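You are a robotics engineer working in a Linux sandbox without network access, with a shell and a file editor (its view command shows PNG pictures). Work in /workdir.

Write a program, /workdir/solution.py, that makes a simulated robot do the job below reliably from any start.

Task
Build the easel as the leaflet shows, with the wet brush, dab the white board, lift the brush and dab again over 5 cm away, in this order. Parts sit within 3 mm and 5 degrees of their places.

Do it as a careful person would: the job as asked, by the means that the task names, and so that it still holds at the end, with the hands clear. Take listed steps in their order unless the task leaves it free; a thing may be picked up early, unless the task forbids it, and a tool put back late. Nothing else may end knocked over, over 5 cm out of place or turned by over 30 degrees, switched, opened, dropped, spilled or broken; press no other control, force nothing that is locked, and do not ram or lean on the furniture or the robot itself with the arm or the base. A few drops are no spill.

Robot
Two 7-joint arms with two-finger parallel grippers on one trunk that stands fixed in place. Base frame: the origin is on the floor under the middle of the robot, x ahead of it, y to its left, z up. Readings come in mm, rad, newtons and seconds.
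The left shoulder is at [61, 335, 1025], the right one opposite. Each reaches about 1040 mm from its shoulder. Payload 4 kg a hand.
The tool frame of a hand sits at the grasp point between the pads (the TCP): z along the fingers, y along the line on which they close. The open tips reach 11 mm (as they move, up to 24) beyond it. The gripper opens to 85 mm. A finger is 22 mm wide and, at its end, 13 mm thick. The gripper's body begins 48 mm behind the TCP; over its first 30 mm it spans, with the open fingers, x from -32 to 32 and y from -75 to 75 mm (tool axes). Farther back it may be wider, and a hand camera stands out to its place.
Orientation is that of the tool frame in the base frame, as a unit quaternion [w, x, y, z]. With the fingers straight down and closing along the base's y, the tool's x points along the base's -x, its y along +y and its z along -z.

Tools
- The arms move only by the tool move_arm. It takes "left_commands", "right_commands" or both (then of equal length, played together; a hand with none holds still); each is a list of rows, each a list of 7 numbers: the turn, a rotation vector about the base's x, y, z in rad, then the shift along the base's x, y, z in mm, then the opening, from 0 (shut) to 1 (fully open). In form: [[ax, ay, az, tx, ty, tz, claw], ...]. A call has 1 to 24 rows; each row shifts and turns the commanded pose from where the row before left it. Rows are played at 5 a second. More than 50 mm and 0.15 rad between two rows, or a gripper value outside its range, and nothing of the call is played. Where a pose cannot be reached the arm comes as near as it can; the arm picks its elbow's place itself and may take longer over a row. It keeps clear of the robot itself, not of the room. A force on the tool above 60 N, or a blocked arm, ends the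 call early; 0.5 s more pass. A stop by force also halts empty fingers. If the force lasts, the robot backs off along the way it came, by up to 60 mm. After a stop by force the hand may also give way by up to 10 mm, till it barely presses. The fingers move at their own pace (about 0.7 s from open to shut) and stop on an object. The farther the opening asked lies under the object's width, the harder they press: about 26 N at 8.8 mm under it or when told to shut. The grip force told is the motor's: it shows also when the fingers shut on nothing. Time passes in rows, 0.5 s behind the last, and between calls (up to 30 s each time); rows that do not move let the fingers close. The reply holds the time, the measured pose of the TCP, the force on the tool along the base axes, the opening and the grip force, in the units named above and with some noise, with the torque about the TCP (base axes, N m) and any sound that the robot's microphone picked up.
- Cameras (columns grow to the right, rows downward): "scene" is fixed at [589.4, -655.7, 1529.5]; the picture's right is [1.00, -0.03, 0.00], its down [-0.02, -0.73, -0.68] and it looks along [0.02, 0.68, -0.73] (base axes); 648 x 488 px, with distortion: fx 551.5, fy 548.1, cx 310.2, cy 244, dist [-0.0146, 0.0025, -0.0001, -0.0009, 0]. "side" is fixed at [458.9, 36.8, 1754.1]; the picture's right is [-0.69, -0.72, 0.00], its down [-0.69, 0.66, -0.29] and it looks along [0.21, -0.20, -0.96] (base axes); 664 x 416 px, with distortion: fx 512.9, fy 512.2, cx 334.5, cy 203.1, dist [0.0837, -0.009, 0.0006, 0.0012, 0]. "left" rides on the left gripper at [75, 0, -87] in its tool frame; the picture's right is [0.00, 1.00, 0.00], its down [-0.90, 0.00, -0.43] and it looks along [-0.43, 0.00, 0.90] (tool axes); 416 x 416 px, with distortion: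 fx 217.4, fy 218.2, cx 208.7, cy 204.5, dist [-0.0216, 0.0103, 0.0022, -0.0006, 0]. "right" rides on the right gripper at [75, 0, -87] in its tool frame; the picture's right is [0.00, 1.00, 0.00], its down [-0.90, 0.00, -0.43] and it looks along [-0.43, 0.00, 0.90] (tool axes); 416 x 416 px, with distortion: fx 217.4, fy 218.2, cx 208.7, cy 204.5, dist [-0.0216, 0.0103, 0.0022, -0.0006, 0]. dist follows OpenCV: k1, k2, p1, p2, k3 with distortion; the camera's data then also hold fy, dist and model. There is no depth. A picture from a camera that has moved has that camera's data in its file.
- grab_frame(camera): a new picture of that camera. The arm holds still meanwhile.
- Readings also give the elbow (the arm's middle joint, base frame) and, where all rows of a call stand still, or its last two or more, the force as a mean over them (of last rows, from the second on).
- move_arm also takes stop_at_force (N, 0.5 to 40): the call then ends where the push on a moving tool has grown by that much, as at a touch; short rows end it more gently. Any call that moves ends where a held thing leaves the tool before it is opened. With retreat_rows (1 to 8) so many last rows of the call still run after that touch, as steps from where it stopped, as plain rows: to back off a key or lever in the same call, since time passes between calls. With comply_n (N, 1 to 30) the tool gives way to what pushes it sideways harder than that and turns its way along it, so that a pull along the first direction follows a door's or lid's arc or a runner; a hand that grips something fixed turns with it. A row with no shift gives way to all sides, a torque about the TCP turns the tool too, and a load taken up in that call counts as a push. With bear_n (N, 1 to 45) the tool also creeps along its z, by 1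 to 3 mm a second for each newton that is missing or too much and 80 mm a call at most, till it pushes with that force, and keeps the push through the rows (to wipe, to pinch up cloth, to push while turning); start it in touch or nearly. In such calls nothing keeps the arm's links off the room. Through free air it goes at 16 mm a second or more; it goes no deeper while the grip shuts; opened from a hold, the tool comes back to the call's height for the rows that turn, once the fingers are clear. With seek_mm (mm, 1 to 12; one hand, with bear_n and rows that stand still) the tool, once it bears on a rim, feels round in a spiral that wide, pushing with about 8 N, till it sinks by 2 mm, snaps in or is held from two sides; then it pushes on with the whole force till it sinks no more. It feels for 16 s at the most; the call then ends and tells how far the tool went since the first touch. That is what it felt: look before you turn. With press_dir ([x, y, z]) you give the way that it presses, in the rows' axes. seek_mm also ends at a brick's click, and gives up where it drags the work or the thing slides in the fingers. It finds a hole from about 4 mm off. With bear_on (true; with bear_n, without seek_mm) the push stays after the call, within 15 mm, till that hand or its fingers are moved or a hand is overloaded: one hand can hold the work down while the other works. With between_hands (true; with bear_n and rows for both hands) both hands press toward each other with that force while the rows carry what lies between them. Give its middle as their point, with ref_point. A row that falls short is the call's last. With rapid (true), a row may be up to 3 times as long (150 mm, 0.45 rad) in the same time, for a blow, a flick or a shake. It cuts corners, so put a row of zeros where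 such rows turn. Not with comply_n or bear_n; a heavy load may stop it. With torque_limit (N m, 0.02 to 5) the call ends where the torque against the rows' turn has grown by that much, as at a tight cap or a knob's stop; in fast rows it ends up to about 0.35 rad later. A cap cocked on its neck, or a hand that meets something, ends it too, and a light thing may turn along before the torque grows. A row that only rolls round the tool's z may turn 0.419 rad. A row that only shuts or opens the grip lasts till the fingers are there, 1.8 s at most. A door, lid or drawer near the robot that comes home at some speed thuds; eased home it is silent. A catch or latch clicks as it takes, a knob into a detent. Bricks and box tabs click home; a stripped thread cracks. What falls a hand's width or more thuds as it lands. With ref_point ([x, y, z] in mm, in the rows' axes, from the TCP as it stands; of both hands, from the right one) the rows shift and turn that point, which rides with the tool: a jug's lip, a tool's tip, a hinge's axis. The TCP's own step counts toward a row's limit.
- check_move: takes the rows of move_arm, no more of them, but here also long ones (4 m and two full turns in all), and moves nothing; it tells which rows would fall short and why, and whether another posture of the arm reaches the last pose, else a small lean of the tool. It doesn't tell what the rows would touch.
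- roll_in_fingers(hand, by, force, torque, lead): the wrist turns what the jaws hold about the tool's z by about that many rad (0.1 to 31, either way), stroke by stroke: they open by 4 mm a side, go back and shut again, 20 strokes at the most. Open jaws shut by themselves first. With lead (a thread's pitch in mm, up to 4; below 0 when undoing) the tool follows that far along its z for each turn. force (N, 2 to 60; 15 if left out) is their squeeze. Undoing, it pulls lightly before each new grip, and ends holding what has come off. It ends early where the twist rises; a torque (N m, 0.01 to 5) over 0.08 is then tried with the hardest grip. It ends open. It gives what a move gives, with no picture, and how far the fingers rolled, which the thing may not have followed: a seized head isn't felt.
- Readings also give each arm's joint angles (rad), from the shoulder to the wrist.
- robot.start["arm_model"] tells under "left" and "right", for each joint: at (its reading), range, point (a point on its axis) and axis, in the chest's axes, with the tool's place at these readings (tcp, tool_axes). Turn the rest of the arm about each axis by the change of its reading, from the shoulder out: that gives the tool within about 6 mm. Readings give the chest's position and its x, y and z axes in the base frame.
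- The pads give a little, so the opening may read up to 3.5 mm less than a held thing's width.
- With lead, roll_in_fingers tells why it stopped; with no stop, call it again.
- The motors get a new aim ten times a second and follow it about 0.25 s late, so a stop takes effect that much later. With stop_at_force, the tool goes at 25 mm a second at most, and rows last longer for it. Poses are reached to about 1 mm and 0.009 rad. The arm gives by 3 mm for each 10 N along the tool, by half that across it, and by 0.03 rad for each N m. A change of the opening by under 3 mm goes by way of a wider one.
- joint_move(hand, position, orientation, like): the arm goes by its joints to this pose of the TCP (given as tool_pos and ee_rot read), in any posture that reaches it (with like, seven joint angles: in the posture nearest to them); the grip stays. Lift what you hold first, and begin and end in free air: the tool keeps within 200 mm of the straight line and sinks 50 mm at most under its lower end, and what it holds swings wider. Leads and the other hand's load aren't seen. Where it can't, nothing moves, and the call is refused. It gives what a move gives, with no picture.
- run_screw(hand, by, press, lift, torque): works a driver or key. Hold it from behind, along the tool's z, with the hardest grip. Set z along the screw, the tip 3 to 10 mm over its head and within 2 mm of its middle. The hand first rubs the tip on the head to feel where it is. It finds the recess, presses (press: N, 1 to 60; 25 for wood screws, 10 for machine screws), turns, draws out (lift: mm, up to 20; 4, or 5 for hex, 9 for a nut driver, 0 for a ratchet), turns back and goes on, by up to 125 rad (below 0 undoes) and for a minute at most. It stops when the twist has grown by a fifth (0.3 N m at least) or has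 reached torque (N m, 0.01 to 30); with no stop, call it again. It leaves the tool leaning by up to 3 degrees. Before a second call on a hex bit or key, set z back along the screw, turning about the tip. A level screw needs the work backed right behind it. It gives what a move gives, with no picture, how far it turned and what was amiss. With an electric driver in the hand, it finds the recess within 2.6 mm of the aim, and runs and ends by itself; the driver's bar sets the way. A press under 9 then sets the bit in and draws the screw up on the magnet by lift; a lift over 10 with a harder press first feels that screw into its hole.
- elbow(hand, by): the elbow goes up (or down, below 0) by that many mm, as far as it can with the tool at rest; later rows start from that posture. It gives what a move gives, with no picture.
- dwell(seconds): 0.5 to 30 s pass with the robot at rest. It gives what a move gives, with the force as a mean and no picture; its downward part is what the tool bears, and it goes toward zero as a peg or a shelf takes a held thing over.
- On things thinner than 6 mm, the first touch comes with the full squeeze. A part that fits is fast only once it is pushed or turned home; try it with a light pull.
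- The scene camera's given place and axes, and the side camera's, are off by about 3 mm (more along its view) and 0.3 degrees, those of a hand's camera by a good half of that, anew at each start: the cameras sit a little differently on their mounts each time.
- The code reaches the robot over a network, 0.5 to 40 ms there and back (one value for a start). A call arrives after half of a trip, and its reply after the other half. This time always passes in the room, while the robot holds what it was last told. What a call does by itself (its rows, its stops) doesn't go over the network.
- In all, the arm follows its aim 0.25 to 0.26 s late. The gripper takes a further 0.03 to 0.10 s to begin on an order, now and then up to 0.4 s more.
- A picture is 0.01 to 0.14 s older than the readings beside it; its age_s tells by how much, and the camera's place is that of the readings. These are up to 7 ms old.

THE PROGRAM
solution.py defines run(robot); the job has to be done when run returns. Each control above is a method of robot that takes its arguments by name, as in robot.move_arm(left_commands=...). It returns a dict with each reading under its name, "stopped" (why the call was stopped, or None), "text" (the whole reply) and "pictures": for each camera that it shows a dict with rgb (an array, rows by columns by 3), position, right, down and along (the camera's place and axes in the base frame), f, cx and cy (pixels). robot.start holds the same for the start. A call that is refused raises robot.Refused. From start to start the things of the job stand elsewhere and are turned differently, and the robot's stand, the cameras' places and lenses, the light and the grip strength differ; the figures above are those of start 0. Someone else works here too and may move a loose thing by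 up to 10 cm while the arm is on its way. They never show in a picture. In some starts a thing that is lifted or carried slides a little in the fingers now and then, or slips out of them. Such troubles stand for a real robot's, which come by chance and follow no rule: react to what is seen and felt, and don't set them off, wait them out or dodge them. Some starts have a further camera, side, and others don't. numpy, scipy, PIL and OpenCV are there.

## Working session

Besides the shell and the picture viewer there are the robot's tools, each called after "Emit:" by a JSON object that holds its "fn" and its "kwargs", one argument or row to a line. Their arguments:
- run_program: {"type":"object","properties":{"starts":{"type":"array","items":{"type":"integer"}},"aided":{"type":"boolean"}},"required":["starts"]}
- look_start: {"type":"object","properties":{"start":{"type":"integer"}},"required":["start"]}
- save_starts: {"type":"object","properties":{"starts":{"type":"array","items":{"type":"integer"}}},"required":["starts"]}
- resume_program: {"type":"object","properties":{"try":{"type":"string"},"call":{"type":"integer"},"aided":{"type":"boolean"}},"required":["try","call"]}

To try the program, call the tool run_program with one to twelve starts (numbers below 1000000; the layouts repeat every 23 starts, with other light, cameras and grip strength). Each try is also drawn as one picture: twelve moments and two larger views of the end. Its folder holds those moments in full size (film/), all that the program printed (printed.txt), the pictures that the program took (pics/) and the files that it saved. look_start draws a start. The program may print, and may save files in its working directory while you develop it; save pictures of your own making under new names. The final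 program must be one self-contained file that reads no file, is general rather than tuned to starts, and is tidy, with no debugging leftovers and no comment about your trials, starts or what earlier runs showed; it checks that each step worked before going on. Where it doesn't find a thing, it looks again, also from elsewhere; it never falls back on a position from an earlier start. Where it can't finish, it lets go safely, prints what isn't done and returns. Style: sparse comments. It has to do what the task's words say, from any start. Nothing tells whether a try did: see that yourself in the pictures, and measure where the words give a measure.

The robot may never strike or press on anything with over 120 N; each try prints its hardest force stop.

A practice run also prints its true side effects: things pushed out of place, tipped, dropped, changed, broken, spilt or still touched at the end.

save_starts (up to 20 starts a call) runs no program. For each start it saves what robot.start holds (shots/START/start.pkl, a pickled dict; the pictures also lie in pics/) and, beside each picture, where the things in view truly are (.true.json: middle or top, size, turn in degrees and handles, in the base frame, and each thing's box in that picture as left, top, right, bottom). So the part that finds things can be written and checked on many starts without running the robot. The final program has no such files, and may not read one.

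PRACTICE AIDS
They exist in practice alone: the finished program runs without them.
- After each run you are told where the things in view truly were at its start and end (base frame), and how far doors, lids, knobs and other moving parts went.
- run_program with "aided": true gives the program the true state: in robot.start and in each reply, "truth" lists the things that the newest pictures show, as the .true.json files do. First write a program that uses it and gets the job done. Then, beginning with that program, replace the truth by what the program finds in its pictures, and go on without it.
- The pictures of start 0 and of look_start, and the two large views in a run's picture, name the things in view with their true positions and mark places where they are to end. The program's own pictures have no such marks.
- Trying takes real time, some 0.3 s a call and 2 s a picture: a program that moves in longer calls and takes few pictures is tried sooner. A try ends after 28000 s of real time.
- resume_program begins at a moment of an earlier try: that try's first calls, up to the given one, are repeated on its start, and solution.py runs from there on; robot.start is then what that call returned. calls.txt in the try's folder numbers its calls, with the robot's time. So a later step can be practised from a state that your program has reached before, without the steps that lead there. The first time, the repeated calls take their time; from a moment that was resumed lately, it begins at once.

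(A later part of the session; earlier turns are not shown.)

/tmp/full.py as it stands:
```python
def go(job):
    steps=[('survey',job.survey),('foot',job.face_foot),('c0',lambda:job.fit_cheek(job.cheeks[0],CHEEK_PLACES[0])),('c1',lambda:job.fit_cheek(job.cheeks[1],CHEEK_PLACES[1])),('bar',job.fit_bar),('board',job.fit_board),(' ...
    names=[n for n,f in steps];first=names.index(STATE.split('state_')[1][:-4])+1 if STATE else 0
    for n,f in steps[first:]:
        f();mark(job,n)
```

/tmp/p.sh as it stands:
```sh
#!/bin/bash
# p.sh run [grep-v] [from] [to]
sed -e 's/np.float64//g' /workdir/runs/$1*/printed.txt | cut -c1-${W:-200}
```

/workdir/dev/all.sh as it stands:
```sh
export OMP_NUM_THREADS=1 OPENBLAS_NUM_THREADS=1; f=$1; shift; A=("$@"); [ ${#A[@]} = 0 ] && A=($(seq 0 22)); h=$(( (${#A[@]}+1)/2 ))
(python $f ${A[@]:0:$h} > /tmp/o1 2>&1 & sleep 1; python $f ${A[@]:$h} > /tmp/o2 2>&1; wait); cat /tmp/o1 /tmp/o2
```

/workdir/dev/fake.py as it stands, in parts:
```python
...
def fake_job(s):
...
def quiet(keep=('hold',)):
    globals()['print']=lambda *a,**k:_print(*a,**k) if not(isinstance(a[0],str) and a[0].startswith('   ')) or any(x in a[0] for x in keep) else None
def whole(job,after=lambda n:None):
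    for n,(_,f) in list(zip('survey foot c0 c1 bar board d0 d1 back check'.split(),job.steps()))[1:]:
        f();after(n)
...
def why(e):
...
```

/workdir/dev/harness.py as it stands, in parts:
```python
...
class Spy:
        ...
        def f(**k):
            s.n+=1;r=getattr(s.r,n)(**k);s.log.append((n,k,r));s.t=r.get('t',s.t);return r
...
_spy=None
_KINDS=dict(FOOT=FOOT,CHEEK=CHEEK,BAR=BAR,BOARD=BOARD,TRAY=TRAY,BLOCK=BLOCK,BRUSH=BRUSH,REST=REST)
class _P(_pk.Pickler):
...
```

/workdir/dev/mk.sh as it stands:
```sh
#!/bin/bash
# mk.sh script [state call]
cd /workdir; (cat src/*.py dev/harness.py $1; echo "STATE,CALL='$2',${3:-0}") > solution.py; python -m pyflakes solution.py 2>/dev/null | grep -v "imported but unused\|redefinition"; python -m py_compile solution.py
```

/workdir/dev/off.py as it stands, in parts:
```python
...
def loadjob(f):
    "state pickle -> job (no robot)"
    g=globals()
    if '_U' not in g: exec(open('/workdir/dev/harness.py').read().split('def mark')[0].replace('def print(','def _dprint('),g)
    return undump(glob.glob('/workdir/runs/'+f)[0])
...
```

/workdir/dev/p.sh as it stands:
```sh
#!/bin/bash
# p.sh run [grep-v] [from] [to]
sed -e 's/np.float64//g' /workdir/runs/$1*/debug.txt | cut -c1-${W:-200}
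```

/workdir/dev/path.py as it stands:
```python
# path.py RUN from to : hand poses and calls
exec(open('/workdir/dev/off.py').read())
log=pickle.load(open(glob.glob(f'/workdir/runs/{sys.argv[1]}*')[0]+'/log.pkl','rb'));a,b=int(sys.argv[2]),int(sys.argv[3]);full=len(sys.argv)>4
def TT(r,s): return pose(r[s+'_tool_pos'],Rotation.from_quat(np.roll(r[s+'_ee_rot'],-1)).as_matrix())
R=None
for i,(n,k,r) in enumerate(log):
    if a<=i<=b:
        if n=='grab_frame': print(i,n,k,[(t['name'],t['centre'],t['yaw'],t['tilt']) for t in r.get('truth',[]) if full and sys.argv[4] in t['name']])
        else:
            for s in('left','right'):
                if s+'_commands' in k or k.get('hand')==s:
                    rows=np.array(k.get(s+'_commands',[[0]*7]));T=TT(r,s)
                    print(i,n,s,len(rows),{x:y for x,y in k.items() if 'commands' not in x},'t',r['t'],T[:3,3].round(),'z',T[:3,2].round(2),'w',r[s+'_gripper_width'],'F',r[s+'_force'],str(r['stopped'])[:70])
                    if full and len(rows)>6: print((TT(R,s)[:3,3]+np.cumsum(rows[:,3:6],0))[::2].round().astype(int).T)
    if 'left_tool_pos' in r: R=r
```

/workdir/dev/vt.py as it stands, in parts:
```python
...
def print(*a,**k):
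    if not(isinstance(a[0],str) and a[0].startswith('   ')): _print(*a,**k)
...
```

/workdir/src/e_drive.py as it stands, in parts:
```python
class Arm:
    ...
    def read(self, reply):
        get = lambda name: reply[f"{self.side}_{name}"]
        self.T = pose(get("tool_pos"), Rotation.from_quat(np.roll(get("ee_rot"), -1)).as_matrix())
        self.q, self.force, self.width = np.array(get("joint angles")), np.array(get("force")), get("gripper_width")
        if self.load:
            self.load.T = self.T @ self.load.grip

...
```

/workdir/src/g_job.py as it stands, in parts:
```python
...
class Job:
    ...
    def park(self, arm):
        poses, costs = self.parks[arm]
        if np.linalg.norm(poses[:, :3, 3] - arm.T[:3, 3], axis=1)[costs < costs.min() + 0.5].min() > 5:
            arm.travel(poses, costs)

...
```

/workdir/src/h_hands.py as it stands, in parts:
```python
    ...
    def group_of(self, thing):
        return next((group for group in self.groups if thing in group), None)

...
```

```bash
            ours = hand_balls(hold.opening)
            apart = cdist(apply(inv(hold.grip), ours[:, :3]), apply(inv(thing.grip), theirs[:, :3]))
            return (apart - ours[:, 3:] - theirs[:, 3]).min() > 8

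        def merit(hold):
            q, strain = taker.chain.solve([base.T @ place @ inv(hold.grip) for place in places])
            costs = [s for place, p, s in zip(places, q, strain) if s < 10 and taker.serves(p, thing, hold.grip, base.T @ place)]
            return hold.cost + min(costs, default=20)

        def check(i, q):
            pick = spots[i] @ inv(hold.grip)
            if taker.passable(q_take[i], [pick, pick @ BACK], hold.opening, thing, spots[i]) is None:
                return False
            (these, radii), (those, sizes) = giver.chain.balls(q, theirs), taker.chain.balls(q_take[i], hand_balls(hold.opening))
            return (cdist(these, those) - radii[:, None] - sizes).min() > 6

        self.park(taker)
        middles = lattice(world.edge + np.array([70, 170]), (-180, -60, 60, 180), world.table + np.array([130, 250]))
        spots = np.array([pose(middles[i % len(middles)], R) @ shift(-thing.shape.centre)
                          for i, R in enumerate(Rotation.random(900, random_state=0).as_matrix())])
        holds = [hold for hold in thing.way.holds() + thing.way.other_holds() if not hold.twist and not hold.press and has_room(hold)]
        for hold in sorted(holds, key=merit)[:6]:
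            q_take, strain = taker.chain.solve(spots @ inv(hold.grip))
            with suppress(NoWay):
                giver.travel(spots @ inv(thing.grip), strain + (spots[:, 2, 3] - world.table) / 200, margin=20, check=check)
                print("   hand over", merit(hold), thing.T, giver.q)
                taker.opening = hold.opening
                for back in (BACK @ BACK, BACK):
                    taker.travel([thing.T @ inv(hold.grip) @ back], margin=3)
                    self.check_load(giver, self.both_views())
                if self.shut_on(taker, thing, hold):
                    opening = giver.width + 12
                    taker.take_up(giver.unload(), hold.grip)
                    giver.set_opening(opening)
                    giver.move(giver.aim @ BACK)
                    self.park(giver)
                    return
            self.park(taker)
        raise Trouble(f"the {thing.name} cannot be passed to the other hand")

    def get(self, thing, base, places):
        """End up holding the thing so that it can be brought to one of the places on the base."""
        if not thing.holder:
            self.take(thing, base, places)
            if thing.place is not None:
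                return
        for _ in range(3):
            arm = thing.holder
            q, strain = arm.chain.solve([base.T @ place @ inv(thing.grip) for place in places])
            for i in np.argsort(strain):
                if abs(thing.grip[1, 0]) > 0.9 and strain[i] < 5 and arm.serves(q[i], thing, thing.grip, base.T @ places[i]):
                    thing.place = places[i]
                    return
            self.hand_over(thing, base, places)
        raise Trouble(f"no hold on the {thing.name} serves")

    def let_go(self, arm):
        arm.unload()
        arm.set_opening(arm.width + (11 if arm.width < 8 else 15))
        arm.move(arm.aim @ BACK)

    # ------------------------------------------------------------ putting in place

    def bring(self, thing, base, goals, costs, ends):
        """Carry the thing to one of the goals, from which it can go on to its end, and have the other hand watch."""
        arm = thing.holder
        back = inv(thing.grip)
        for last in (False, True):
            try:
                i = arm.travel(goals @ back, costs, margin=3, check=lambda i, q: arm.chain.follow(q, [ends[i] @ back]) is not None)
                break
            except NoWay:
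                if last:
                    raise
                self.park(arm.other)
        self.post(arm.other, thing, base)
        return i

    def misplacement(self, thing, base):
        """How the thing is turned (degrees) and its middle shifted from its place, in its own axes."""
        middle = shift(thing.shape.centre)
        return gap(middle, inv(base.T @ thing.place) @ thing.T @ middle) / np.repeat([DEG, 1], 3)

    def seat(self, thing, group):
        """Lower the held thing into its place on the first of the group, and let go once it is seen to be there."""
        arm, base, way = thing.holder, group[0], thing.way

        def above(x, y, height, entry=way.entry):
            return base.T @ shift(x, y, 0) @ entry @ thing.place @ shift(Z * height)

        def lower(goal, step, force):
            return arm.move(goal @ inv(thing.grip), step=step, stop_at_force=force)

        def height():
            return apply(inv(base.T @ thing.place), thing.T[:3, 3])[2]

        def views():
            return self.both_views() if base is self.foot else self.world.overview() + [self.world.look(arm.side)]

        hover = None
        for x, y in [(0, 0)] * 3 + way.misses * 2:
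            if hover is None:
                hovers = np.array([above(*hover) for hover in way.hovers])
                hover = hovers[self.bring(thing, base, hovers, np.arange(len(hovers)), [above(0, 0, 0)] * len(hovers))]
            seen = views()
            if not self.stayed(group, seen):
                hover = None
                continue
            self.check_load(arm, seen)
            if not lower(above(x, y, way.depth + 5), 5, 5):
                print("   above", self.misplacement(thing, base))
                stopped = lower(above(x, y, -3), 2, way.force)
                print("   down", bool(stopped), self.misplacement(thing, base), arm.force)
                if thing is self.bar and height() < 14:
                    self.draw_bar_in(arm, height, above(0, 0, 0, np.eye(4)) @ inv(thing.grip))
                if thing in self.cheeks and height() < 3.5:
                    arm.move(shift(-Z * 8) @ arm.aim, step=1, stop_at_force=12)
                if height() < 3.5:
                    self.check_load(arm, views())
                    print("   seated", self.misplacement(thing, base), arm.force)
                    if (np.abs(self.misplacement(thing, base)) < way.slack).all():
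                        break
            rise = max(way.depth + 5 - height(), 8)
            arm.move(shift(base.T[:3, :3] @ thing.place[:3, 2] * rise) @ arm.aim, step=4, comply_n=1.5)
            lower(hover, 10, 10)
        else:
            raise Trouble(f"the {thing.name} does not go into its place")
        self.let_go(arm)
        thing.T = base.T @ thing.place
        group.append(thing)
        return views()

    def draw_bar_in(self, arm, height, upright):
        """Draw the bar lightly forward over the cheeks till it drops into their slots, and press it home.

        Drawn the other way, it would tip them.
        """
        forward = -self.foot.T[:3, 1]
        for _ in range(6):
            if height() < 8.3 or arm.force @ forward < -5:
                break
            arm.play([shift(forward * 0.4 * k) @ arm.aim for k in (1, 2, 3, 4)], settle=0, bear_n=3, press_dir=[0, 0, -1])
            print("   draw", xyz(inv(self.foot.T) @ self.bar.T), arm.force)
        if height() < 8.3:
            goal = turn(gap(arm.aim, upright)[:3], self.bar.at(0, 0, 10)) @ arm.aim
            arm.play(line(arm.aim, goal, 1, 0.02), settle=6, bear_n=7, comply_n=1.5, press_dir=[0, 0, -1])
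            print("   pressed", xyz(inv(self.foot.T) @ self.bar.T), arm.force)

    def sits_well(self, thing, base, views):
        """Whether the pictures show the thing at its place; if they do not, its pose is what they show."""
        share = fit([[thing]], views, FREE / 2, reaches=(4, 3, 2, 2))
        off = np.abs(self.misplacement(thing, base))
        print("   verify", thing.name, round(share, 2), np.sum(thing.matches, 0).round(), self.misplacement(thing, base))
        limits = (8, 180, 8, 8, 20, 8) if thing is self.brush else (4, 4, 4, 2.8, 2.3, 3.2)
        if share > 0.35 and (off < limits).all():
            thing.T = base.T @ thing.place
            return True
        return False

    def install(self, thing, base, places):
        """Bring the thing from wherever it is to one of the places on the base."""
        group = self.group_of(base)
        self.get(thing, base, places)
        arm = thing.holder
        views = self.seat(thing, group)
        self.stayed(group, views)
        if not self.sits_well(thing, base, views):
            for each in (arm.other, arm):
                self.park(each)
            thing.T = base.T @ thing.place
            if not self.sits_well(thing, base, self.inspect(thing) + self.world.overview() + views):
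                raise Trouble(f"the {thing.name} is not in its place")

    # ------------------------------------------------------------ turning the foot

    def face_foot(self):
        """Slide the foot round between both hands till its front faces the robot."""
        world = self.world
        for stroke in range(12):
            self.glance()
            keep_off = [(self.bar.at(-68, 0, 0), 96), (self.bar.at(68, 0, 0), 96), (self.brush.at(0, 0, 0), 165)]
            path = foot_path(world, self.foot, keep_off, 5 + stroke)
            if len(path) == 1:
                return
            for steps, presses in strokes(world, self.foot, path)[:40:3]:
                with suppress(NoWay):
                    self.slide(path[:steps + 1], presses)
                    break
            else:
                break
            self.stayed(self.easel, self.inspect(self.foot) + world.overview())
            print("   foot", steps, len(path) - 1, xyz(self.foot.T), xyz(inv(path[steps]) @ self.foot.T))
        raise Trouble("the foot could not be turned to face the robot")

EOF
sed -n '/    def slide(self, path, presses):/,/raise Trouble("the hands do not come off the foot")/p' /tmp/src_032/h_hands.py >> src/h_hands.py
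cat >> src/h_hands.py <<'EOF'

    # ------------------------------------------------------------ painting

    def dab(self):
        """Touch the board with the brush, well away from any earlier mark, till a mark shows there."""
        brush, foot = self.brush, self.foot
        across = self.marks[0][1] + 70 if self.marks else -35
        angles = lattice((0, 15, -15, 30, -30), (10, 25, -5))

        def poses(off):
            return np.array([foot.T @ dab_pose(across, off, *pair) for pair in angles])

        self.get(brush, foot, [dab_pose(0, 20, azimuth, dip) for azimuth, dip in ((0, 10), (25, 10), (-25, 10), (0, -5))])
        arm, depths = brush.holder, [1.5, 3, 4.5, 6.5]
        for _ in range(8):
            i = self.bring(brush, foot, poses(30), np.abs(angles - (0, 10)).sum(1) / 30, poses(-5))
            views = self.both_views()
            if not self.stayed(self.easel, views):
                continue
            self.check_load(arm, views)
            arm.move(poses(6)[i] @ inv(brush.grip))
            # The board gives way at a touch too light to feel, so the brush goes in by measure.
            stopped = arm.move(poses(-depths.pop(0))[i] @ inv(brush.grip), step=1, stop_at_force=2)
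            print("   dab", stopped, apply(inv(self.board.T), brush.at(0, TIP, 0)), arm.force)
            arm.move(poses(40)[i] @ inv(brush.grip))
            mark = self.paint_mark(self.world.look(arm.other.side), across)
            print("   mark", mark)
            if mark is not None and all(np.linalg.norm(mark - other) > 55 for other in self.marks):
                self.marks.append(mark)
                return
            if not depths:
                break
        raise Trouble("the brush leaves no mark on the board")

EOF
sed -n '/    def paint_mark(self/,/return spots\[paint\]/p' /tmp/src_032/h_hands.py >> src/h_hands.py
cat >> src/h_hands.py <<'EOF'

    # ------------------------------------------------------------ the whole job

    def check_easel(self):
        """Draw the hands back and see that every part still sits at its place."""
        views = []
        for arm in self.world.arms:
            self.park(arm)
        for arm in self.world.arms:
            side = np.sign(arm.chain.shoulder[1])
            views.append(self.look_from(arm, self.foot.at(0, 0, 90), 300, self.azimuth(self.foot) - 65 * side, 45))
            self.park(arm)
        self.stayed(self.easel, views)
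        amiss = [part.name for part in self.easel[1:] if not self.sits_well(part, self.foot, views)]
        if amiss:
            print(f"Not done: the {' and the '.join(amiss)} did not stay in place.")

    def steps(self):
        fit_to_foot = partial(self.install, base=self.foot)
        return [("find the things", self.survey),
                ("turn the foot to face the robot", self.face_foot),
                ("fit the first cheek", partial(fit_to_foot, self.cheeks[0], places=CHEEK_PLACES[:1])),
                ("fit the second cheek", partial(fit_to_foot, self.cheeks[1], places=CHEEK_PLACES[1:])),
                ("fit the cross bar", partial(fit_to_foot, self.bar, places=BAR_PLACES)),
                ("set the board on the easel", partial(fit_to_foot, self.board, places=[BOARD_PLACE])),
                ("dab the board", self.dab),
                ("dab the board again", self.dab),
                ("put the brush back", partial(self.install, self.brush, self.rest, [BRUSH_PLACE])),
                ("check the easel", self.check_easel)]

    def attempt(self, step):
        """Carry out a step; after a mishap, take stock and begin it again."""
        for tries_left in range(4, -1, -1):
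            try:
                return step()
            except (Trouble, self.world.robot.Refused) as trouble:
                print(f"Setback: {trouble}.")
                print("   ", _tb.format_exc())
                if isinstance(trouble, Slipped):
                    trouble.arm.set_opening(trouble.thing.shape.span + 14)
                    trouble.arm.move(trouble.arm.aim @ BACK, stop_at_force=8)
                    trouble.thing.T = shift(Z * (self.world.table - trouble.thing.at(trouble.thing.shape.centre)[2] + 60)) @ trouble.thing.T
                    self.locate(trouble.thing)
                if not tries_left:
                    raise

    def stand_down(self):
        """Set down what is held, in its holder if that can be done, and draw the hands back."""
        for arm in self.world.arms:
            with suppress(Trouble, self.world.robot.Refused):
                if arm.load:
                    home, arm.load.place = arm.load.home
                    self.seat(arm.load, home)
            with suppress(Trouble, self.world.robot.Refused):
                if arm.load:
                    drop = apply(arm.load.T, arm.load.shape.corners)[:, 2].min() - self.world.table
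                    arm.move(shift(-Z * (drop + 3)) @ arm.aim, step=5, stop_at_force=4)
                    self.let_go(arm)
                self.park(arm)


def run(robot):
    job = Job(robot)
    steps = job.steps()
    for done, (_, step) in enumerate(steps):
        try:
            job.attempt(step)
        except (Trouble, robot.Refused) as trouble:
            job.stand_down()
            print(f"Stopped, as {trouble}. Not done: {'; '.join(name for name, _ in steps[done:])}.")
            return
EOF
cat > /tmp/e.py <<'EOF'
exec(open('/workdir/dev/sub.py').read())
sub('a_head.py','from collections import namedtuple\n','from collections import namedtuple\nfrom contextlib import suppress\nfrom functools import partial\n')
sub('h_hands.py','trouble.thing.shape.span + 14','20')
between('g_job.py','    def look_from(','    def survey','''    def aim_camera(self, arm, target, reach, azimuth, dip, roll=0):
        """Bring the hand's camera to about there (angles in degrees), unless it is there already."""
        options = lattice((0, 40, 90), (0, 15, -15, 30, -30), (0, 10, -10))
        goals = np.array([viewpoint(target, reach + far, (azimuth + round_) * DEG, (dip + up) * DEG, roll * DEG)
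                          for far, round_, up in options])
        if not (np.abs(gap(goals, arm.T)) < np.repeat([0.08, 20], 3)).all(1).any():
            arm.travel(goals, np.abs(options) @ (0.012, 0.03, 0.03), margin=25)

    def look_from(self, arm, *where):
        self.aim_camera(arm, *where)
        return self.world.look(arm.side)

''')
EOF
python /tmp/e.py
cat > dev/full.py <<'EOF'
NAMES='survey foot c0 c1 bar board d0 d1 back check'.split()
def go(job):
    for n,(_,f) in zip(NAMES,job.steps()):
        job.attempt(f);mark(job,n)
EOF
python - <<'EOF'
s=open('/workdir/dev/fake.py').read()
a=s.index("    for n in('stayed','glance'");b=s.index('_fit=fit')
s=s[:a]+'''    for n in('stayed','glance','sits_well','check_load','settle_in_slot','still_there'): setattr(job,n,lambda *a,**k:True)
    job.paint_mark=lambda v,a:np.array([0,a,0]);job.draw_bar_in=lambda *a:None
    shut=job.shut_on
    def shut2(arm,thing,hold):
        rb.thick=hold.span;return shut(arm,thing,hold)
    job.shut_on=shut2;job.misplacement=lambda *a:np.zeros(6)
    return job
'''+s[b:]
a=s.index("    for n,f in(('foot',job.face_foot)");b=s.index('def culprit')
s=s[:a]+'''    for n,(_,f) in list(zip('survey foot c0 c1 bar board d0 d1 back check'.split(),job.steps()))[1:]:
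        f();after(n)
'''+s[b:]
s=s.replace("w.clearance(c,(a.load,))","w.clearance(c)").replace("co_name=='travel'","co_name=='plan'").replace(",'tried',L['tried']","")
s=s.replace("    _print('  ways',[np.bincount([len(x[0]) for x in a.ways_out(T,qq,free)],minlength=13)[[3,7,12]] for T,qq in((a.T,a.q),(goal,q))],end=' ')","    _print('  ways',[len(a.ways_out(T,qq,free)[0]) for T,qq in((a.T,a.q),(goal,q))],end=' ')")
s=s.replace("s.rows+=1\n","s.rows+=1;s.held+=row[6]==0 and not k.get('between_hands') and s.thick>0\n").replace("s.rows=0;","s.rows=0;s.held=0;")
open('/workdir/dev/fake.py','w').write(s)
EOF
sed -i 's/w.robot.n,w.robot.rows/w.robot.n,w.robot.rows,w.robot.held/' dev/plan.py
dev/mk.sh dev/full.py; bash dev/all.sh dev/plan.py 0 10 20 8
```

```text
0 foot:7 c0:22 c1:27 bar:37 board:46 d0:50 d1:51 back:53 check:55 118 1172 311
10 foot:17 c0:27 c1:30 bar:50 board:67 d0:74 d1:74 back:77 check:79 152 1447 359
20 foot:14 c0:26 c1:28 bar:118 board:138 d0:149 d1:150 back:153 check:155 161 1577 482
8 foot:7 c0:43 c1:51 bar:63 board:74 d0:79 d1:80 back:82 check:100 121 1242 364
```

```bash
cd /workdir; cat > dev/plan.py <<'EOF'
exec(open('/workdir/dev/fake.py').read());quiet(())
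for s in map(int,sys.argv[1:]):
    job=fake_job(s);w=job.world;t0=time.time();out=[];h=[0,t0]
    def after(n):
        out.append(f'{n}:{time.time()-h[1]:.0f}s/{w.robot.held-h[0]}');h[:]=w.robot.held,time.time()
    seat=job.seat
    def seat2(t,g): out.append(t.holder.side[0]);return seat(t,g)
    job.seat=seat2
    try:
        for a in w.arms: job.park(a)
        whole(job,after)
    except Trouble as e: out.append(f'FAIL {e} '+'>'.join(f.name for f in traceback.extract_tb(e.__traceback__)[2:]));why(e)
    print(s,*out,w.robot.n,w.robot.rows,flush=True)
EOF
(bash dev/all.sh dev/plan.py > /tmp/plan.txt 2>&1 &)
```

```text
(no output)
```

Emit:
{"fn": "run_program", "kwargs": {
  "starts": [2,8,10,13],
  "aided": true
}}

```text
start 2: the program crashed; ended at 98 s after 37 calls; force stops 0; side effects: none; picture: runs/033_start2/film.png
truly, at the start (base frame, mm): easel foot middle [637.0, 1.0, 752.0], turned 13.0 degrees; easel cheek middle [630.0, 218.0, 827.0], turned -101.0 degrees; easel cheek middle [622.0, 177.0, 827.0], turned -101.0 degrees; cross bar middle [613.0, 136.0, 764.0], turned -11.0 degrees; white board middle [809.0, -154.0, 848.0], turned -94.0 degrees; wet brush middle [593.0, -233.0, 768.0], turned -93.0 degrees; brush rest middle [593.0, -233.0, 755.0], turned -93.0 degrees; mixing slab middle [695.0, -195.0, 746.0], turned -90.0 degrees; grey joint bracket middle [575.0, -400.0, 756.0], turned -90.0 degrees
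truly, at the end (base frame, mm): easel foot middle [637.0, 1.0, 752.0], turned 13.0 degrees; easel cheek middle [630.0, 218.0, 827.0], turned -101.0 degrees; easel cheek middle [622.0, 177.0, 827.0], turned -101.0 degrees; cross bar middle [613.0, 136.0, 764.0], turned -11.0 degrees; white board middle [809.0, -154.0, 848.0], turned -94.0 degrees; wet brush middle [593.0, -233.0, 768.0], turned -93.0 degrees; grey joint bracket middle [575.0, -485.0, 756.0], turned -90.0 degrees; grey joint bracket middle [575.0, -400.0, 756.0], turned -90.0 degrees; arm turntable middle [590.0, -595.0, 753.0], turned -90.0 degrees; blue servo middle [685.0, -505.0, 760.0], turned -90.0 degrees; blue servo middle [685.0, -415.0, 760.0], turned -90.0 degrees; blue servo middle [705.0, -595.0, 760.0], turned -90.0 degrees; brush rest middle [593.0, -233.0, 755.0], turned -93.0 degrees; short link middle [794.0, -480.0, 781.0], turned -90.0 degrees; long link middle [794.0, -415.0, 790.0], turned -90.0 degrees
FAIL PicklingError("Can't pickle <function cheek_holds at 0x7f30e27b8680>: import of module '<run_path>' failed") mark>dump
Traceback (most recent call last):
  File "solution.py", line 1979, in run
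    _pk.dump(_spy.log,open('log.pkl','wb'));mark(job,'end')
                                            ~~~~^^^^^^^^^^^
  File "solution.py", line 1957, in mark
    dump(job,'state_'+name);print(f'== {name} call {_spy.n} t {_spy.t:.0f} cpu {_time.process_time():.0f}',World.debug[:] or '');World.debug.clear()
    ~~~~^^^^^^^^^^^^^^^^^^^
  File "solution.py", line 1954, in dump
    with open(name+'.pkl','wb') as f: _P(f).dump(o)
                                      ~~~~~~~~~~^^^
_pickle.PicklingError: Can't pickle <function cheek_holds at 0x7f30e27b8680>: import of module '<run_path>' failed

start 8: the program crashed; ended at 110 s after 41 calls; force stops 0; side effects: none; picture: runs/033_start8/film.png
truly, at the start (base frame, mm): easel foot middle [695.0, -32.0, 752.0], turned -178.0 degrees; easel cheek middle [613.0, 175.0, 827.0], turned -90.0 degrees; easel cheek middle [613.0, 133.0, 827.0], turned -90.0 degrees; cross bar middle [613.0, 91.0, 764.0], turned 0.0 degrees; white board middle [823.0, -279.0, 848.0], turned -126.0 degrees; wet brush middle [555.0, -250.0, 768.0], turned -98.0 degrees; brush rest middle [555.0, -250.0, 755.0], turned -98.0 degrees; easel parts holder middle [612.0, 133.0, 749.0], turned -90.0 degrees; grey joint bracket middle [575.0, -450.0, 756.0], turned -90.0 degrees
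truly, at the end (base frame, mm): easel foot middle [695.0, -32.0, 752.0], turned -178.0 degrees; easel cheek middle [613.0, 175.0, 827.0], turned -90.0 degrees; easel cheek middle [613.0, 133.0, 827.0], turned -90.0 degrees; cross bar middle [613.0, 91.0, 764.0], turned 0.0 degrees; white board middle [823.0, -279.0, 848.0], turned -126.0 degrees; wet brush middle [555.0, -250.0, 768.0], turned -98.0 degrees; mini canvas middle [600.0, 385.0, 748.0], turned -85.0 degrees; paint set middle [710.0, 375.0, 749.0], turned -94.0 degrees; grey joint bracket middle [575.0, -535.0, 756.0], turned -90.0 degrees; arm turntable middle [590.0, -645.0, 753.0], turned -90.0 degrees
FAIL PicklingError("Can't pickle <function cheek_holds at 0x7f5446348680>: import of module '<run_path>' failed") mark>dump
Traceback (most recent call last):
  File "solution.py", line 1979, in run
    _pk.dump(_spy.log,open('log.pkl','wb'));mark(job,'end')
                                            ~~~~^^^^^^^^^^^
  File "solution.py", line 1957, in mark
    dump(job,'state_'+name);print(f'== {name} call {_spy.n} t {_spy.t:.0f} cpu {_time.process_time():.0f}',World.debug[:] or '');World.debug.clear()
    ~~~~^^^^^^^^^^^^^^^^^^^
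  File "solution.py", line 1954, in dump
    with open(name+'.pkl','wb') as f: _P(f).dump(o)
                                      ~~~~~~~~~~^^^
_pickle.PicklingError: Can't pickle <function cheek_holds at 0x7f5446348680>: import of module '<run_path>' failed

start 10: the program crashed; ended at 103 s after 42 calls; force stops 0; side effects: none; picture: runs/033_start10/film.png
truly, at the start (base frame, mm): easel foot middle [654.0, 18.0, 752.0], turned 90.0 degrees; easel cheek middle [695.0, 248.0, 827.0], turned -106.0 degrees; easel cheek middle [683.0, 208.0, 827.0], turned -106.0 degrees; cross bar middle [670.0, 168.0, 764.0], turned -16.0 degrees; white board middle [806.0, -225.0, 848.0], turned -108.0 degrees; wet brush middle [561.0, -133.0, 768.0], turned -94.0 degrees; brush rest middle [561.0, -133.0, 755.0], turned -94.0 degrees; mixing slab middle [695.0, -195.0, 746.0], turned -90.0 degrees; grey joint bracket middle [575.0, -400.0, 756.0], turned -90.0 degrees; easel parts holder middle [682.0, 208.0, 749.0], turned -106.0 degrees
truly, at the end (base frame, mm): easel foot middle [654.0, 18.0, 752.0], turned 90.0 degrees; easel cheek middle [695.0, 248.0, 827.0], turned -106.0 degrees; easel cheek middle [683.0, 208.0, 827.0], turned -106.0 degrees; cross bar middle [670.0, 168.0, 764.0], turned -16.0 degrees; white board middle [806.0, -225.0, 848.0], turned -108.0 degrees; wet brush middle [561.0, -133.0, 768.0], turned -94.0 degrees; grey joint bracket middle [575.0, -485.0, 756.0], turned -90.0 degrees; grey joint bracket middle [575.0, -400.0, 756.0], turned -90.0 degrees; arm turntable middle [590.0, -595.0, 753.0], turned -90.0 degrees; blue servo middle [685.0, -505.0, 760.0], turned -90.0 degrees; blue servo middle [685.0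, -415.0, 760.0], turned -90.0 degrees; blue servo middle [705.0, -595.0, 760.0], turned -90.0 degrees; mini canvas middle [600.0, 435.0, 748.0], turned -85.0 degrees; short link middle [794.0, -480.0, 781.0], turned -90.0 degrees; long link middle [794.0, -415.0, 790.0], turned -90.0 degrees
FAIL PicklingError("Can't pickle <function cheek_holds at 0x7fbb1d0b0680>: import of module '<run_path>' failed") mark>dump
Traceback (most recent call last):
  File "solution.py", line 1979, in run
    _pk.dump(_spy.log,open('log.pkl','wb'));mark(job,'end')
                                            ~~~~^^^^^^^^^^^
  File "solution.py", line 1957, in mark
    dump(job,'state_'+name);print(f'== {name} call {_spy.n} t {_spy.t:.0f} cpu {_time.process_time():.0f}',World.debug[:] or '');World.debug.clear()
    ~~~~^^^^^^^^^^^^^^^^^^^
  File "solution.py", line 1954, in dump
    with open(name+'.pkl','wb') as f: _P(f).dump(o)
                                      ~~~~~~~~~~^^^
_pickle.PicklingError: Can't pickle <function cheek_holds at 0x7fbb1d0b0680>: import of module '<run_path>' failed

start 13: the program crashed; ended at 109 s after 40 calls; force stops 0; side effects: none; picture: runs/033_start13/film.png
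truly, at the start (base frame, mm): easel foot middle [653.0, 14.0, 752.0], turned -8.0 degrees; easel cheek middle [612.0, 242.0, 827.0], turned -88.0 degrees; easel cheek middle [613.0, 200.0, 827.0], turned -88.0 degrees; cross bar middle [614.0, 158.0, 764.0], turned 2.0 degrees; white board middle [829.0, -160.0, 848.0], turned -85.0 degrees; wet brush middle [578.0, -181.0, 768.0], turned -83.0 degrees; easel parts holder middle [612.0, 200.0, 749.0], turned -88.0 degrees; brush rest middle [578.0, -181.0, 755.0], turned -83.0 degrees; mini canvas middle [600.0, 435.0, 748.0], turned -85.0 degrees; paint set middle [710.0, 425.0, 749.0], turned -94.0 degrees; mixing slab middle [695.0, -195.0, 746.0], turned -90.0 degrees; grey joint bracket middle [575.0, -400.0, 756.0], turned -90.0 degrees
truly, at the end (base frame, mm): easel foot middle [653.0, 14.0, 752.0], turned -8.0 degrees; easel cheek middle [612.0, 242.0, 827.0], turned -88.0 degrees; easel cheek middle [613.0, 200.0, 827.0], turned -88.0 degrees; cross bar middle [614.0, 158.0, 764.0], turned 2.0 degrees; white board middle [829.0, -160.0, 848.0], turned -85.0 degrees; wet brush middle [578.0, -181.0, 768.0], turned -83.0 degrees; grey joint bracket middle [575.0, -485.0, 756.0], turned -90.0 degrees; grey joint bracket middle [575.0, -400.0, 756.0], turned -90.0 degrees; mini canvas middle [600.0, 435.0, 748.0], turned -85.0 degrees; arm turntable middle [590.0, -595.0, 753.0], turned -90.0 degrees; blue servo middle [685.0, -505.0, 760.0], turned -90.0 degrees; blue servo middle [685.0, -415.0, 760.0], turned -90.0 degrees; blue servo middle [705.0, -595.0, 760.0], turned -90.0 degrees; paint set middle [710.0, 425.0, 749.0], turned -94.0 degrees; easel parts holder middle [612.0, 200.0, 749.0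], turned -88.0 degrees; short link middle [794.0, -480.0, 781.0], turned -90.0 degrees
FAIL PicklingError("Can't pickle <function cheek_holds at 0x7ff329fb4680>: import of module '<run_path>' failed") mark>dump
Traceback (most recent call last):
  File "solution.py", line 1979, in run
    _pk.dump(_spy.log,open('log.pkl','wb'));mark(job,'end')
                                            ~~~~^^^^^^^^^^^
  File "solution.py", line 1957, in mark
    dump(job,'state_'+name);print(f'== {name} call {_spy.n} t {_spy.t:.0f} cpu {_time.process_time():.0f}',World.debug[:] or '');World.debug.clear()
    ~~~~^^^^^^^^^^^^^^^^^^^
  File "solution.py", line 1954, in dump
    with open(name+'.pkl','wb') as f: _P(f).dump(o)
                                      ~~~~~~~~~~^^^
_pickle.PicklingError: Can't pickle <function cheek_holds at 0x7ff329fb4680>: import of module '<run_path>' failed
```

```bash
cd /workdir; sed -i 's/BRUSH=BRUSH,REST=REST)/BRUSH=BRUSH,REST=REST,CHEEK_WAY=CHEEK_WAY,BAR_WAY=BAR_WAY,BOARD_WAY=BOARD_WAY,BRUSH_WAY=BRUSH_WAY)/' dev/harness.py; dev/mk.sh dev/full.py; cat /tmp/o1 /tmp/o2
```

```text
0 foot:7s/0 r c0:14s/49 r c1:5s/41 l bar:8s/75 r board:11s/49 d0:4s/38 d1:0s/20 r back:2s/39 check:2s/0 118 1172
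1 foot:8s/0 r c0:20s/54 r c1:3s/40 l bar:5s/56 r board:17s/49 d0:34s/49 d1:3s/20 r back:5s/49 check:2s/0 117 1095
2 foot:9s/0 l c0:18s/53 r c1:5s/40 l bar:5s/53 r board:10s/47 d0:6s/49 d1:0s/20 r back:3s/48 check:3s/0 123 1190
3 foot:19s/0 l c0:16s/57 r c1:13s/40 l bar:7s/50 r board:20s/48 d0:7s/57 d1:0s/20 r back:2s/56 check:2s/0 123 1116
4 foot:7s/0 l c0:7s/52 l c1:3s/42 l bar:4s/51 r board:10s/49 d0:8s/46 d1:0s/20 r back:2s/43 check:1s/0 121 1106
5 foot:6s/0 l c0:5s/50 r c1:10s/40 l bar:14s/52 r board:13s/49 d0:9s/47 d1:0s/20 r back:3s/47 check:2s/0 124 1234
12 foot:11s/0 l c0:3s/49 l c1:7s/41 l bar:6s/52 l board:8s/48 d0:4s/44 d1:0s/20 r back:2s/48 check:1s/0 134 1355
13 foot:7s/0 r c0:34s/56 r c1:6s/40 l bar:15s/48 l board:39s/49 d0:6s/44 d1:0s/20 r back:2s/46 check:3s/0 122 1121
14 foot:21s/0 l c0:50s/56 r c1:11s/40 l bar:5s/54 r board:26s/46 d0:7s/47 d1:0s/20 r back:3s/44 check:2s/0 133 1329
15 foot:22s/0 r c0:11s/49 r c1:9s/40 l bar:12s/46 r board:8s/50 d0:7s/45 d1:0s/20 r back:2s/47 check:1s/0 162 1672
16 foot:4s/0 l c0:11s/56 l c1:6s/42 l bar:4s/48 l board:8s/54 d0:7s/47 d1:0s/20 r back:2s/45 check:2s/0 121 1052
```

Emit:
{"fn": "run_program", "kwargs": {
  "starts": [10],
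  "aided": true
}}

```text
start 10: the program ran to its end; ended at 589 s after 301 calls; force stops 0; side effects: none; picture: runs/034_start10/film.png
truly, at the start (base frame, mm): easel foot middle [654.0, 18.0, 752.0], turned 90.0 degrees; easel cheek middle [695.0, 248.0, 827.0], turned -106.0 degrees; easel cheek middle [683.0, 208.0, 827.0], turned -106.0 degrees; cross bar middle [670.0, 168.0, 764.0], turned -16.0 degrees; white board middle [806.0, -225.0, 848.0], turned -108.0 degrees; wet brush middle [561.0, -133.0, 768.0], turned -94.0 degrees; brush rest middle [561.0, -133.0, 755.0], turned -94.0 degrees; mixing slab middle [695.0, -195.0, 746.0], turned -90.0 degrees; grey joint bracket middle [575.0, -400.0, 756.0], turned -90.0 degrees; easel parts holder middle [682.0, 208.0, 749.0], turned -106.0 degrees
truly, at the end (base frame, mm): easel foot middle [585.0, 28.0, 752.0], turned -100.0 degrees; easel cheek middle [594.0, 73.0, 828.0], turned -100.0 degrees; easel cheek middle [578.0, -16.0, 828.0], turned -100.0 degrees; cross bar middle [615.0, 23.0, 824.0], turned -100.0 degrees; white board middle [584.0, 28.0, 888.0], turned -100.0 degrees; wet brush middle [462.0, 86.0, 903.0], turned -10.0 degrees; brush rest middle [561.0, -133.0, 755.0], turned -94.0 degrees; easel parts holder middle [682.0, 208.0, 749.0], turned -106.0 degrees; mixing slab middle [695.0, -195.0, 746.0], turned -90.0 degrees; mini canvas middle [600.0, 435.0, 748.0], turned -85.0 degrees
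FAIL NoWay('the right arm finds no way') attempt>install>seat>bring>travel>plan
```

```bash
cd /workdir; W=140 dev/p.sh 034_start10 | grep -v "part \|squeeze\|slot \|^  File\|^    [ ~a-z]\|Traceback\|^$" | sed -n '/== foot/,$p' | head -90; cat /tmp/plan.txt | cut -c1-200 | grep -v "^[0-5] \|^1[2-6] "
```

```text
== foot call 137 t 296 cpu 53 [(0.99), (0.88), (0.88), (0.92), (1.0), (0.88), (0.89), (0.92), (0.8, 1.0), (1.0), (0.87), (0.88), (0.92), (0.
   stayed parts tray 0.8 [132. 147. 137. 194. 144. 179.  72.  74.] [-0.39  0.61 -0.    0.11]
   there cheek 0.72 [138. 193.]
   hold cheek left 8 0.2 0.0 5 [ 0.34  0.62  0.3   2.17 -2.62  0.51  2.67]
   stayed parts tray 0.93 [ 74.  93. 256. 257. 118. 131.  63.  75.] [ 0.44 -0.2   0.   -0.32]
   there cheek 1.0 [256. 257.]
   approach None [ 1.31 -0.93 -0.2   0.31 -0.08  0.04] [0.3 0.3 0.4]
   width 4.7 [-0.7 -0.3 -0.9]
   lifted None 4.7 [-0.2 -0.5  0.6]
   stayed foot 0.9 [277. 306.] [ 8.31 -0.7  -0.   -1.69]
   stayed foot 0.83 [273. 328.] [-0.16  0.03 -0.   -0.03]
   load cheek 0.76 [ -0.     2.05 -29.95   0.03   0.21   0.11] [ 30.  37.  83. 111.]
   above [-0.16 -0.01  0.01 -0.43  0.73 16.7 ]
   down True [-0.05 -0.1  -0.03 -0.3   0.39  0.53] [-1.2 -1.3  0.7]
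   load cheek 0.7 [ 0.08  0.31 -0.04 -0.02  0.28 -0.05] [20. 27. 64. 93.]
   seated [ 0.23 -0.16 -0.05 -0.28  0.2   0.49] [ 0.1 -1.2  1.5]
   stayed foot 0.82 [305. 335. 143. 210.] [-0.13  0.08 -0.    0.11]
   verify cheek 0.7 [147. 211.] [ 0.34 -0.13  0.3  -0.08  0.05  0.27]
== c0 call 166 t 340 cpu 64 [(0.99), (0.87), (0.88), (0.92)]
   stayed parts tray 0.88 [159. 167. 144. 181.  99. 102.] [-0.28  0.77  0.   -0.02]
   there cheek 0.8 [145. 181.]
   hold cheek left 8 0.3 0.0 5 [ 0.3   0.64  0.42  2.12 -2.32  0.57  2.45]
   stayed parts tray 0.93 [ 73. 111. 254. 256.  79.  89.] [ 0.17 -0.24 -0.   -0.04]
   there cheek 0.99 [254. 256.]
   approach None [-0.25  1.34 -0.42 -0.08  0.02  0.18] [-0.1 -0.1 -0.1]
   width 4.9 [-0.3  1.1 -0.5]
   lifted None 4.9 [ 0.2 -0.2 -0.1]
   stayed foot 0.79 [223. 241. 117. 189.] [ 0.2   0.17  0.   -0.08]
   load cheek 0.73 [ 0.24 -0.48  0.12  0.06  0.09 -0.04] [ 26.  65. 129. 149.]
   above [ 0.04  0.19  0.14 -0.22 -0.73 16.36]
   down False [ 0.24 -0.29 -0.44 -0.47 -0.5   0.01] [ 0.4 -1.4  5.7]
   load cheek 0.77 [ 0.08 -0.56  0.73  0.02 -0.69 -0.05] [33. 48. 76. 93.]
   seated [-0.19 -0.41 -0.22 -0.58  0.29  0.98] [ 1.6 -0.7  0.8]
   stayed foot 0.75 [227. 254. 115. 206. 183. 244.] [-0.27  0.09  0.    0.31]
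   verify cheek 0.79 [189. 238.] [ 0.28  0.05 -0.24 -0.16 -0.16  0.06]
== c1 call 197 t 393 cpu 72 [(0.9), (0.87), (0.84), (0.88)]
   stayed parts tray 0.91 [154. 180.  97. 102.] [ 0.13 -0.16 -0.    0.05]
   there cross bar 0.99 [ 99. 100.]
   hold cross bar left 5 0.0 0.0 5 [ 0.62  1.09  0.97  1.   -0.82  1.41  0.46]
   stayed parts tray 0.39 [ 69. 148.  31.  93.] [-0.22  0.27  0.    0.57]
   with overview 0.61
   there cross bar 0.32 [30. 93.]
   approach None [-0.44  1.1   0.32  0.14  0.11 -0.24] [0.4 0.  0.5]
   width 4.9 [0.5 0.2 0. ]
   lifted None 4.9 [-0.5  0.5  0.1]
   stayed foot 0.8 [266. 322.  92. 126. 134. 167.] [-0.19 -0.66 -0.    0.06]
   load cross bar 0.91 [ 0.18 -0.79  0.35  0.09  0.98  0.06] [53. 57. 84. 95.]
   above [-0.17  2.97 -0.37 -1.51 -0.94 25.58]
   down True [-0.26  3.04 -0.21 -3.01 -1.84 20.49] [ 0.5 -0.3  0.1]
   stayed foot 0.76 [242. 321.  91. 128. 135. 167.] [ 0.03 -0.04 -0.   -0.01]
   load cross bar 0.88 [-0.01 -0.08 -0.19  0.07 -0.03 -0.01] [55. 60. 84. 98.]
   above [ 0.18  3.23 -0.13 -2.21 -0.25 23.9 ]
   down True [ 0.18  3.23 -0.13 -3.9  -0.45 10.  ] [0.7 0.3 1.2]
   draw [ -1.16  34.16  77.83 -90.13   0.16   3.4 ] [1.3 0.1 3.4]
   draw [ -1.07  31.94  77.83 -90.13   0.16   3.4 ] [ 0.6 -0.6  3.5]
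   draw [ -1.79  29.58  75.12 -90.13   0.01   3.22] [ 0.  -0.9  0. ]
   pressed [ -0.39  30.27  67.77 -90.02   0.12   0.14] [0.  0.5 7. ]
   load cross bar 0.84 [ 0.22  0.5   0.08 -0.05 -0.11  0.04] [48. 57. 71. 84.]
   seated [ 0.01  0.18 -0.07  0.24  0.11 -0.14] [0.  0.5 7. ]
   stayed foot 0.77 [253. 324.  85. 115.  92. 153. 207. 240.] [ 0.05  0.03 -0.   -0.07]
   verify cross bar 0.83 [197. 239.] [ 0.13 -0.76 -0.12  0.17  0.01 -0.27]
== bar call 240 t 464 cpu 81 [(0.81), (0.86), (0.89), (0.78), (0.7, 0.62)]
   stayed board holder 0.77 [ 62.  75. 116. 152.] [-2.81 -1.94 -0.    0.03]
   there board 0.78 [118. 152.]
   hold board right 142 0.6 0.0 4 [-0.35  1.06 -0.44  0.53 -0.22  1.49  1.41]
   stayed board holder 0.93 [ 90. 114. 102. 102.] [ 1.41  0.65  0.   -0.13]
   there board 1.0 [102. 102.]
   approach None [-0.43 -0.79 -0.39  0.16  0.22  0.03] [-0.4  0.5  0.1]
   width 3.7 [-0.2  0.9  0. ]
   lifted None 3.7 [ 1.   0.1 -0.4]
   stayed foot 0.89 [237. 257.  29.  45.  87. 108. 127. 127.] [-0.09  0.32 -0.    0.01]
   load board 0.77 [-0.02 -0.04  1.83  0.07  0.07 -0.01] [104. 129.  53.  75.]
   above [ 0.16  0.17  0.24 -1.33  0.89 26.48]
   down True [ 0.04 -0.34  0.15 -0.37  0.25  0.96] [ 0.  -1.7  1.1]
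   load board 0.82 [ 0.09 -0.17 -0.54  0.08 -0.06  0.02] [132. 165.  58.  67.]
   seated [-0.02 -0.31  0.24 -0.23  0.19  0.42] [ 0.  -1.7  1.1]
   stayed foot 0.85 [231. 242.  29.  43.  51.  88. 115. 124. 212. 254.] [ 0.05  0.26 -0.   -0.08]
   verify board 0.84 [214. 254.] [-0.06 -0.25  0.04  0.68  0.14  0.13]
== board call 270 t 528 cpu 97 [(0.78), (0.8), (0.89), (0.9)]
   stayed brush rest 0.8 [ 70.  98. 110. 134.] [ 0.71 -0.32 -0.    0.18]
   there brush 0.83 [111. 134.]
   hold brush right 11 1.0 0.0 11 [ 0.07  0.72 -0.19  1.62 -0.26  0.73  1.49]
   stayed brush rest 0.82 [ 56.  87. 124. 142.] [-0.56 -0.59 -0.    0.02]
   there brush 0.87 [124. 142.]
   approach None [ 0.72  1.   -0.8   0.12  0.13  0.15] [ 0.7 -0.1  0.3]
   width 10.6 [-0.2  0.6 -0.4]
   lifted None 10.6 [ 0.4 -0.1  0.1]
   stayed foot 0.71 [ 95. 109.  14.  18.   9.  27.  25.  28. 101. 166.] [-0.56  0.06  0.    0.1 ]
   load brush 0.74 [-0.34  2.08  2.   -0.11 -1.34  0.  ] [71. 89. 19. 32.]
   dab None [ -0.15 -34.38  90.07] [-0.8  0.1 -0.4]
6 foot:8s/0 l c0:7s/52 l c1:3s/41 l bar:5s/48 l board:10s/50 d0:9s/56 d1:0s/20 r back:2s/47 check:2s/0 116 1008
7 foot:8s/0 r c0:12s/49 r c1:5s/42 l bar:5s/41 r board:21s/50 d0:5s/50 d1:0s/20 r back:2s/45 check:3s/0 118 1132
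8 foot:9s/0 l c0:36s/53 r c1:9s/93 l bar:12s/49 r board:9s/53 d0:6s/49 d1:0s/20 r back:3s/47 check:21s/0 121 1242
9 foot:21s/0 l c0:14s/54 l c1:5s/40 l bar:6s/49 r board:22s/48 d0:9s/41 d1:0s/20 r back:2s/37 check:2s/0 138 1369
10 foot:18s/0 l c0:9s/55 l c1:3s/40 l bar:19s/90 r board:15s/51 d0:6s/54 d1:0s/20 r back:2s/49 check:2s/0 152 1447
11 foot:8s/0 l c0:14s/59 l c1:8s/40 l bar:9s/48 r board:18s/52 d0:10s/34 d1:0s/20 r back:2s/35 check:2s/0 116 1053
17 foot:17s/0 l c0:12s/58 l c1:6s/42 l bar:8s/54 l board:18s/51 d0:5s/54 d1:0s/20 r back:4s/49 check:2s/0 120 1094
18 foot:9s/0 l c0:11s/56 r c1:15s/44 l bar:5s/57 r board:16s/52 d0:7s/50 d1:0s/20 r back:3s/45 check:2s/0 123 1256
19 foot:6s/0 r c0:7s/53 r c1:2s/41 l bar:4s/46 r board:14s/49 d0:8s/77 d1:0s/20 l back:6s/69 check:6s/0 117 1161
20 foot:13s/0 r c0:13s/54 r c1:2s/39 l bar:96s/217 l board:19s/48 d0:13s/56 d1:0s/21 r back:2s/47 check:2s/0 161 1577
21 foot:8s/0 l c0:11s/64 l c1:7s/41 l bar:10s/46 l board:25s/47 d0:9s/47 d1:0s/20 r back:2s/47 check:2s/0 121 1102
22 foot:8s/0 r c0:14s/57 r c1:3s/40 l bar:5s/75 r board:17s/49 d0:9s/53 d1:0s/20 r back:2s/44 check:1s/0 120 1139
```

```bash
cd /workdir; W=140 dev/p.sh 034_start10 | grep  "^   foot\|== foot" ; W=140 dev/p.sh 034_start10 | grep -v "part \|squeeze\|slot \|^  File\|^    [ ~a-z]\|Traceback\|^$" | sed -n '/^   dab/,$p' | head -20; python dev/ev.py 034; python dev/path.py 034_start10 146 156 cheek| cut -c1-180; cat > /tmp/t.py <<'EOF'
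exec(open('/workdir/dev/fake.py').read())
job=loadjob('034_start10/state_end.pkl');w=job.world
a=job.right;a.raise_elbow=lambda:None;print(a.T,a.q)
try: job.seat(job.brush,job.group_of(job.rest))
except Trouble as e: why(e)
except Exception as e: print(repr(e))
EOF
sed -i "s/if '_U' not in g: exec/if '_U' not in g: exec/" dev/off.py; python /tmp/t.py
```

```text
   foot 13 17 [670.21  20.1  740.72 150.65  -0.     0.  ] [-21.82  46.08   0.   -69.37  -0.     0.  ]
   foot 12 12 [ 602.93   46.05  740.72 -107.18    0.      0.  ] [-19.43  19.83   0.    -7.83   0.     0.  ]
   foot 2 2 [586.44  36.42 740.72 -98.64   0.     0.  ] [-0.8   3.44  0.   -1.46  0.    0.  ]
== foot call 137 t 296 cpu 53 [(0.99), (0.88), (0.88), (0.92), (1.0), (0.88), (0.89), (0.92), (0.8, 1.0), (1.0), (0.87), (0.88), (0.92), (0.
   dab None [ -0.15 -34.38  90.07] [-0.8  0.1 -0.4]
   paint 1.0 217 0.22 0.49
   mark [ -2.3  -33.94  90.69]
== d0 call 293 t 578 cpu 107 [(0.9), (0.84), (0.97), (0.94)]
   stayed foot 0.7 [ 91. 108.  14.  19.  10.  26.  27.  29.  60. 109.] [0.84 0.12 0.   0.22]
   load brush 0.8 [-0.11  1.    0.1  -0.03  0.   -0.  ] [59. 69. 23. 34.]
   dab None [-0.74 36.94 89.94] [-0.6  0.4 -0.1]
   paint 1.0 140 0.21 0.62
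   mark [-2.3  38.26 91.  ]
== d1 call 300 t 585 cpu 109 
Setback: the right arm finds no way.
<run_path>.NoWay: the right arm finds no way
Setback: the right arm finds no way.
<run_path>.NoWay: the right arm finds no way
Setback: the right arm finds no way.
<run_path>.NoWay: the right arm finds no way
Setback: the right arm finds no way.
<run_path>.NoWay: the right arm finds no way
Setback: the right arm finds no way.
<run_path>.NoWay: the right arm finds no way
034_start10
   [(300, 'd1')]
   c0@151 easel cheek slid [-19.6   0.5  22.3]
   c0@152 easel foot moved [-1. -9.  0. -2.]
   d0@285 wet brush slid [-2.4 -0.7 -0.8]
146 move_arm right 2 {'stop_at_force': 10} t 313.4 [ 548. -141.  846.] z [ 0.21  0.87 -0.45] w 85.1 F [0.0, 0.0, -0.6] None
147 grab_frame {'camera': 'left'} [('easel cheek', [695.0, 248.0, 827.0], -106.0, 0), ('easel cheek', [683.0, 208.0, 827.0], -106.0, 0)]
148 move_arm left 2 {} t 314.9 [638. 220. 855.] z [ 0.69 -0.2  -0.69] w 14.1 F [0.5, -0.1, 0.9] None
149 move_arm left 4 {'stop_at_force': 5} t 317.5 [672. 212. 825.] z [ 0.69 -0.21 -0.69] w 14.1 F [0.3, 0.3, 0.4] None
150 move_arm left 1 {} t 318.4 [672. 212. 824.] z [ 0.69 -0.21 -0.69] w 4.7 F [-0.7, -0.3, -0.9] None
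151 move_arm left 4 {'stop_at_force': 15} t 321.3 [671. 212. 879.] z [ 0.69 -0.21 -0.69] w 4.7 F [-0.2, -0.5, 0.6] None
152 move_arm left 14 {} t 326.9 [569.  -7. 882.] z [ 0.71 -0.1  -0.7 ] w 4.7 F [-1.0, 0.2, 0.0] None
[[670 658 632 608 604 597 568]
 [213 191 150 100  46  -5  -6]
 [899 906 880 866 886 909 880]]
153 grab_frame {'camera': 'left'} [('easel cheek', [696.0, 248.0, 827.0], -106.0, 0), ('easel cheek', [582.0, -8.0, 854.0], -98.0, 1)]
154 grab_frame {'camera': 'right'} [('easel cheek', [696.0, 248.0, 827.0], -106.0, 0), ('easel cheek', [582.0, -8.0, 854.0], -98.0, 1)]
155 move_arm left 2 {} t 328.1 [566. -15. 878.] z [ 0.71 -0.13 -0.69] w 4.7 F [0.3, -0.9, 0.0] None
156 grab_frame {'camera': 'left'} [('easel cheek', [696.0, 248.0, 827.0], -106.0, 0), ('easel cheek', [579.0, -17.0, 851.0], -100.0, 0)]
[[ -0.88   0.17  -0.44 449.5 ]
 [  0.15   0.99   0.08  88.5 ]
 [  0.45   0.    -0.89 911.  ]
 [  0.     0.     0.     1.  ]] [ 0.48  1.03 -0.5   0.79  0.04  1.64  2.16]
  here 37 (room 37 ball 130/143 tool [-99.  -0. -23.] near board [-42.  37.  90.]) [ 0.48  1.03 -0.5   0.79  0.04  1.64  2.16] 
  goal 1 (room 1 ball 44/143 tool [  82.   -0. -101.] near board [ -13. -101.  141.]) [ 0.23  0.76 -0.01  1.61 -0.41  0.73  1.57] strain 0.1 check True
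  ways [65, 30] -12/-15 1/1 1/1 1/1 1/1 1/1 1/1 1/1 1/1 1/1 
```

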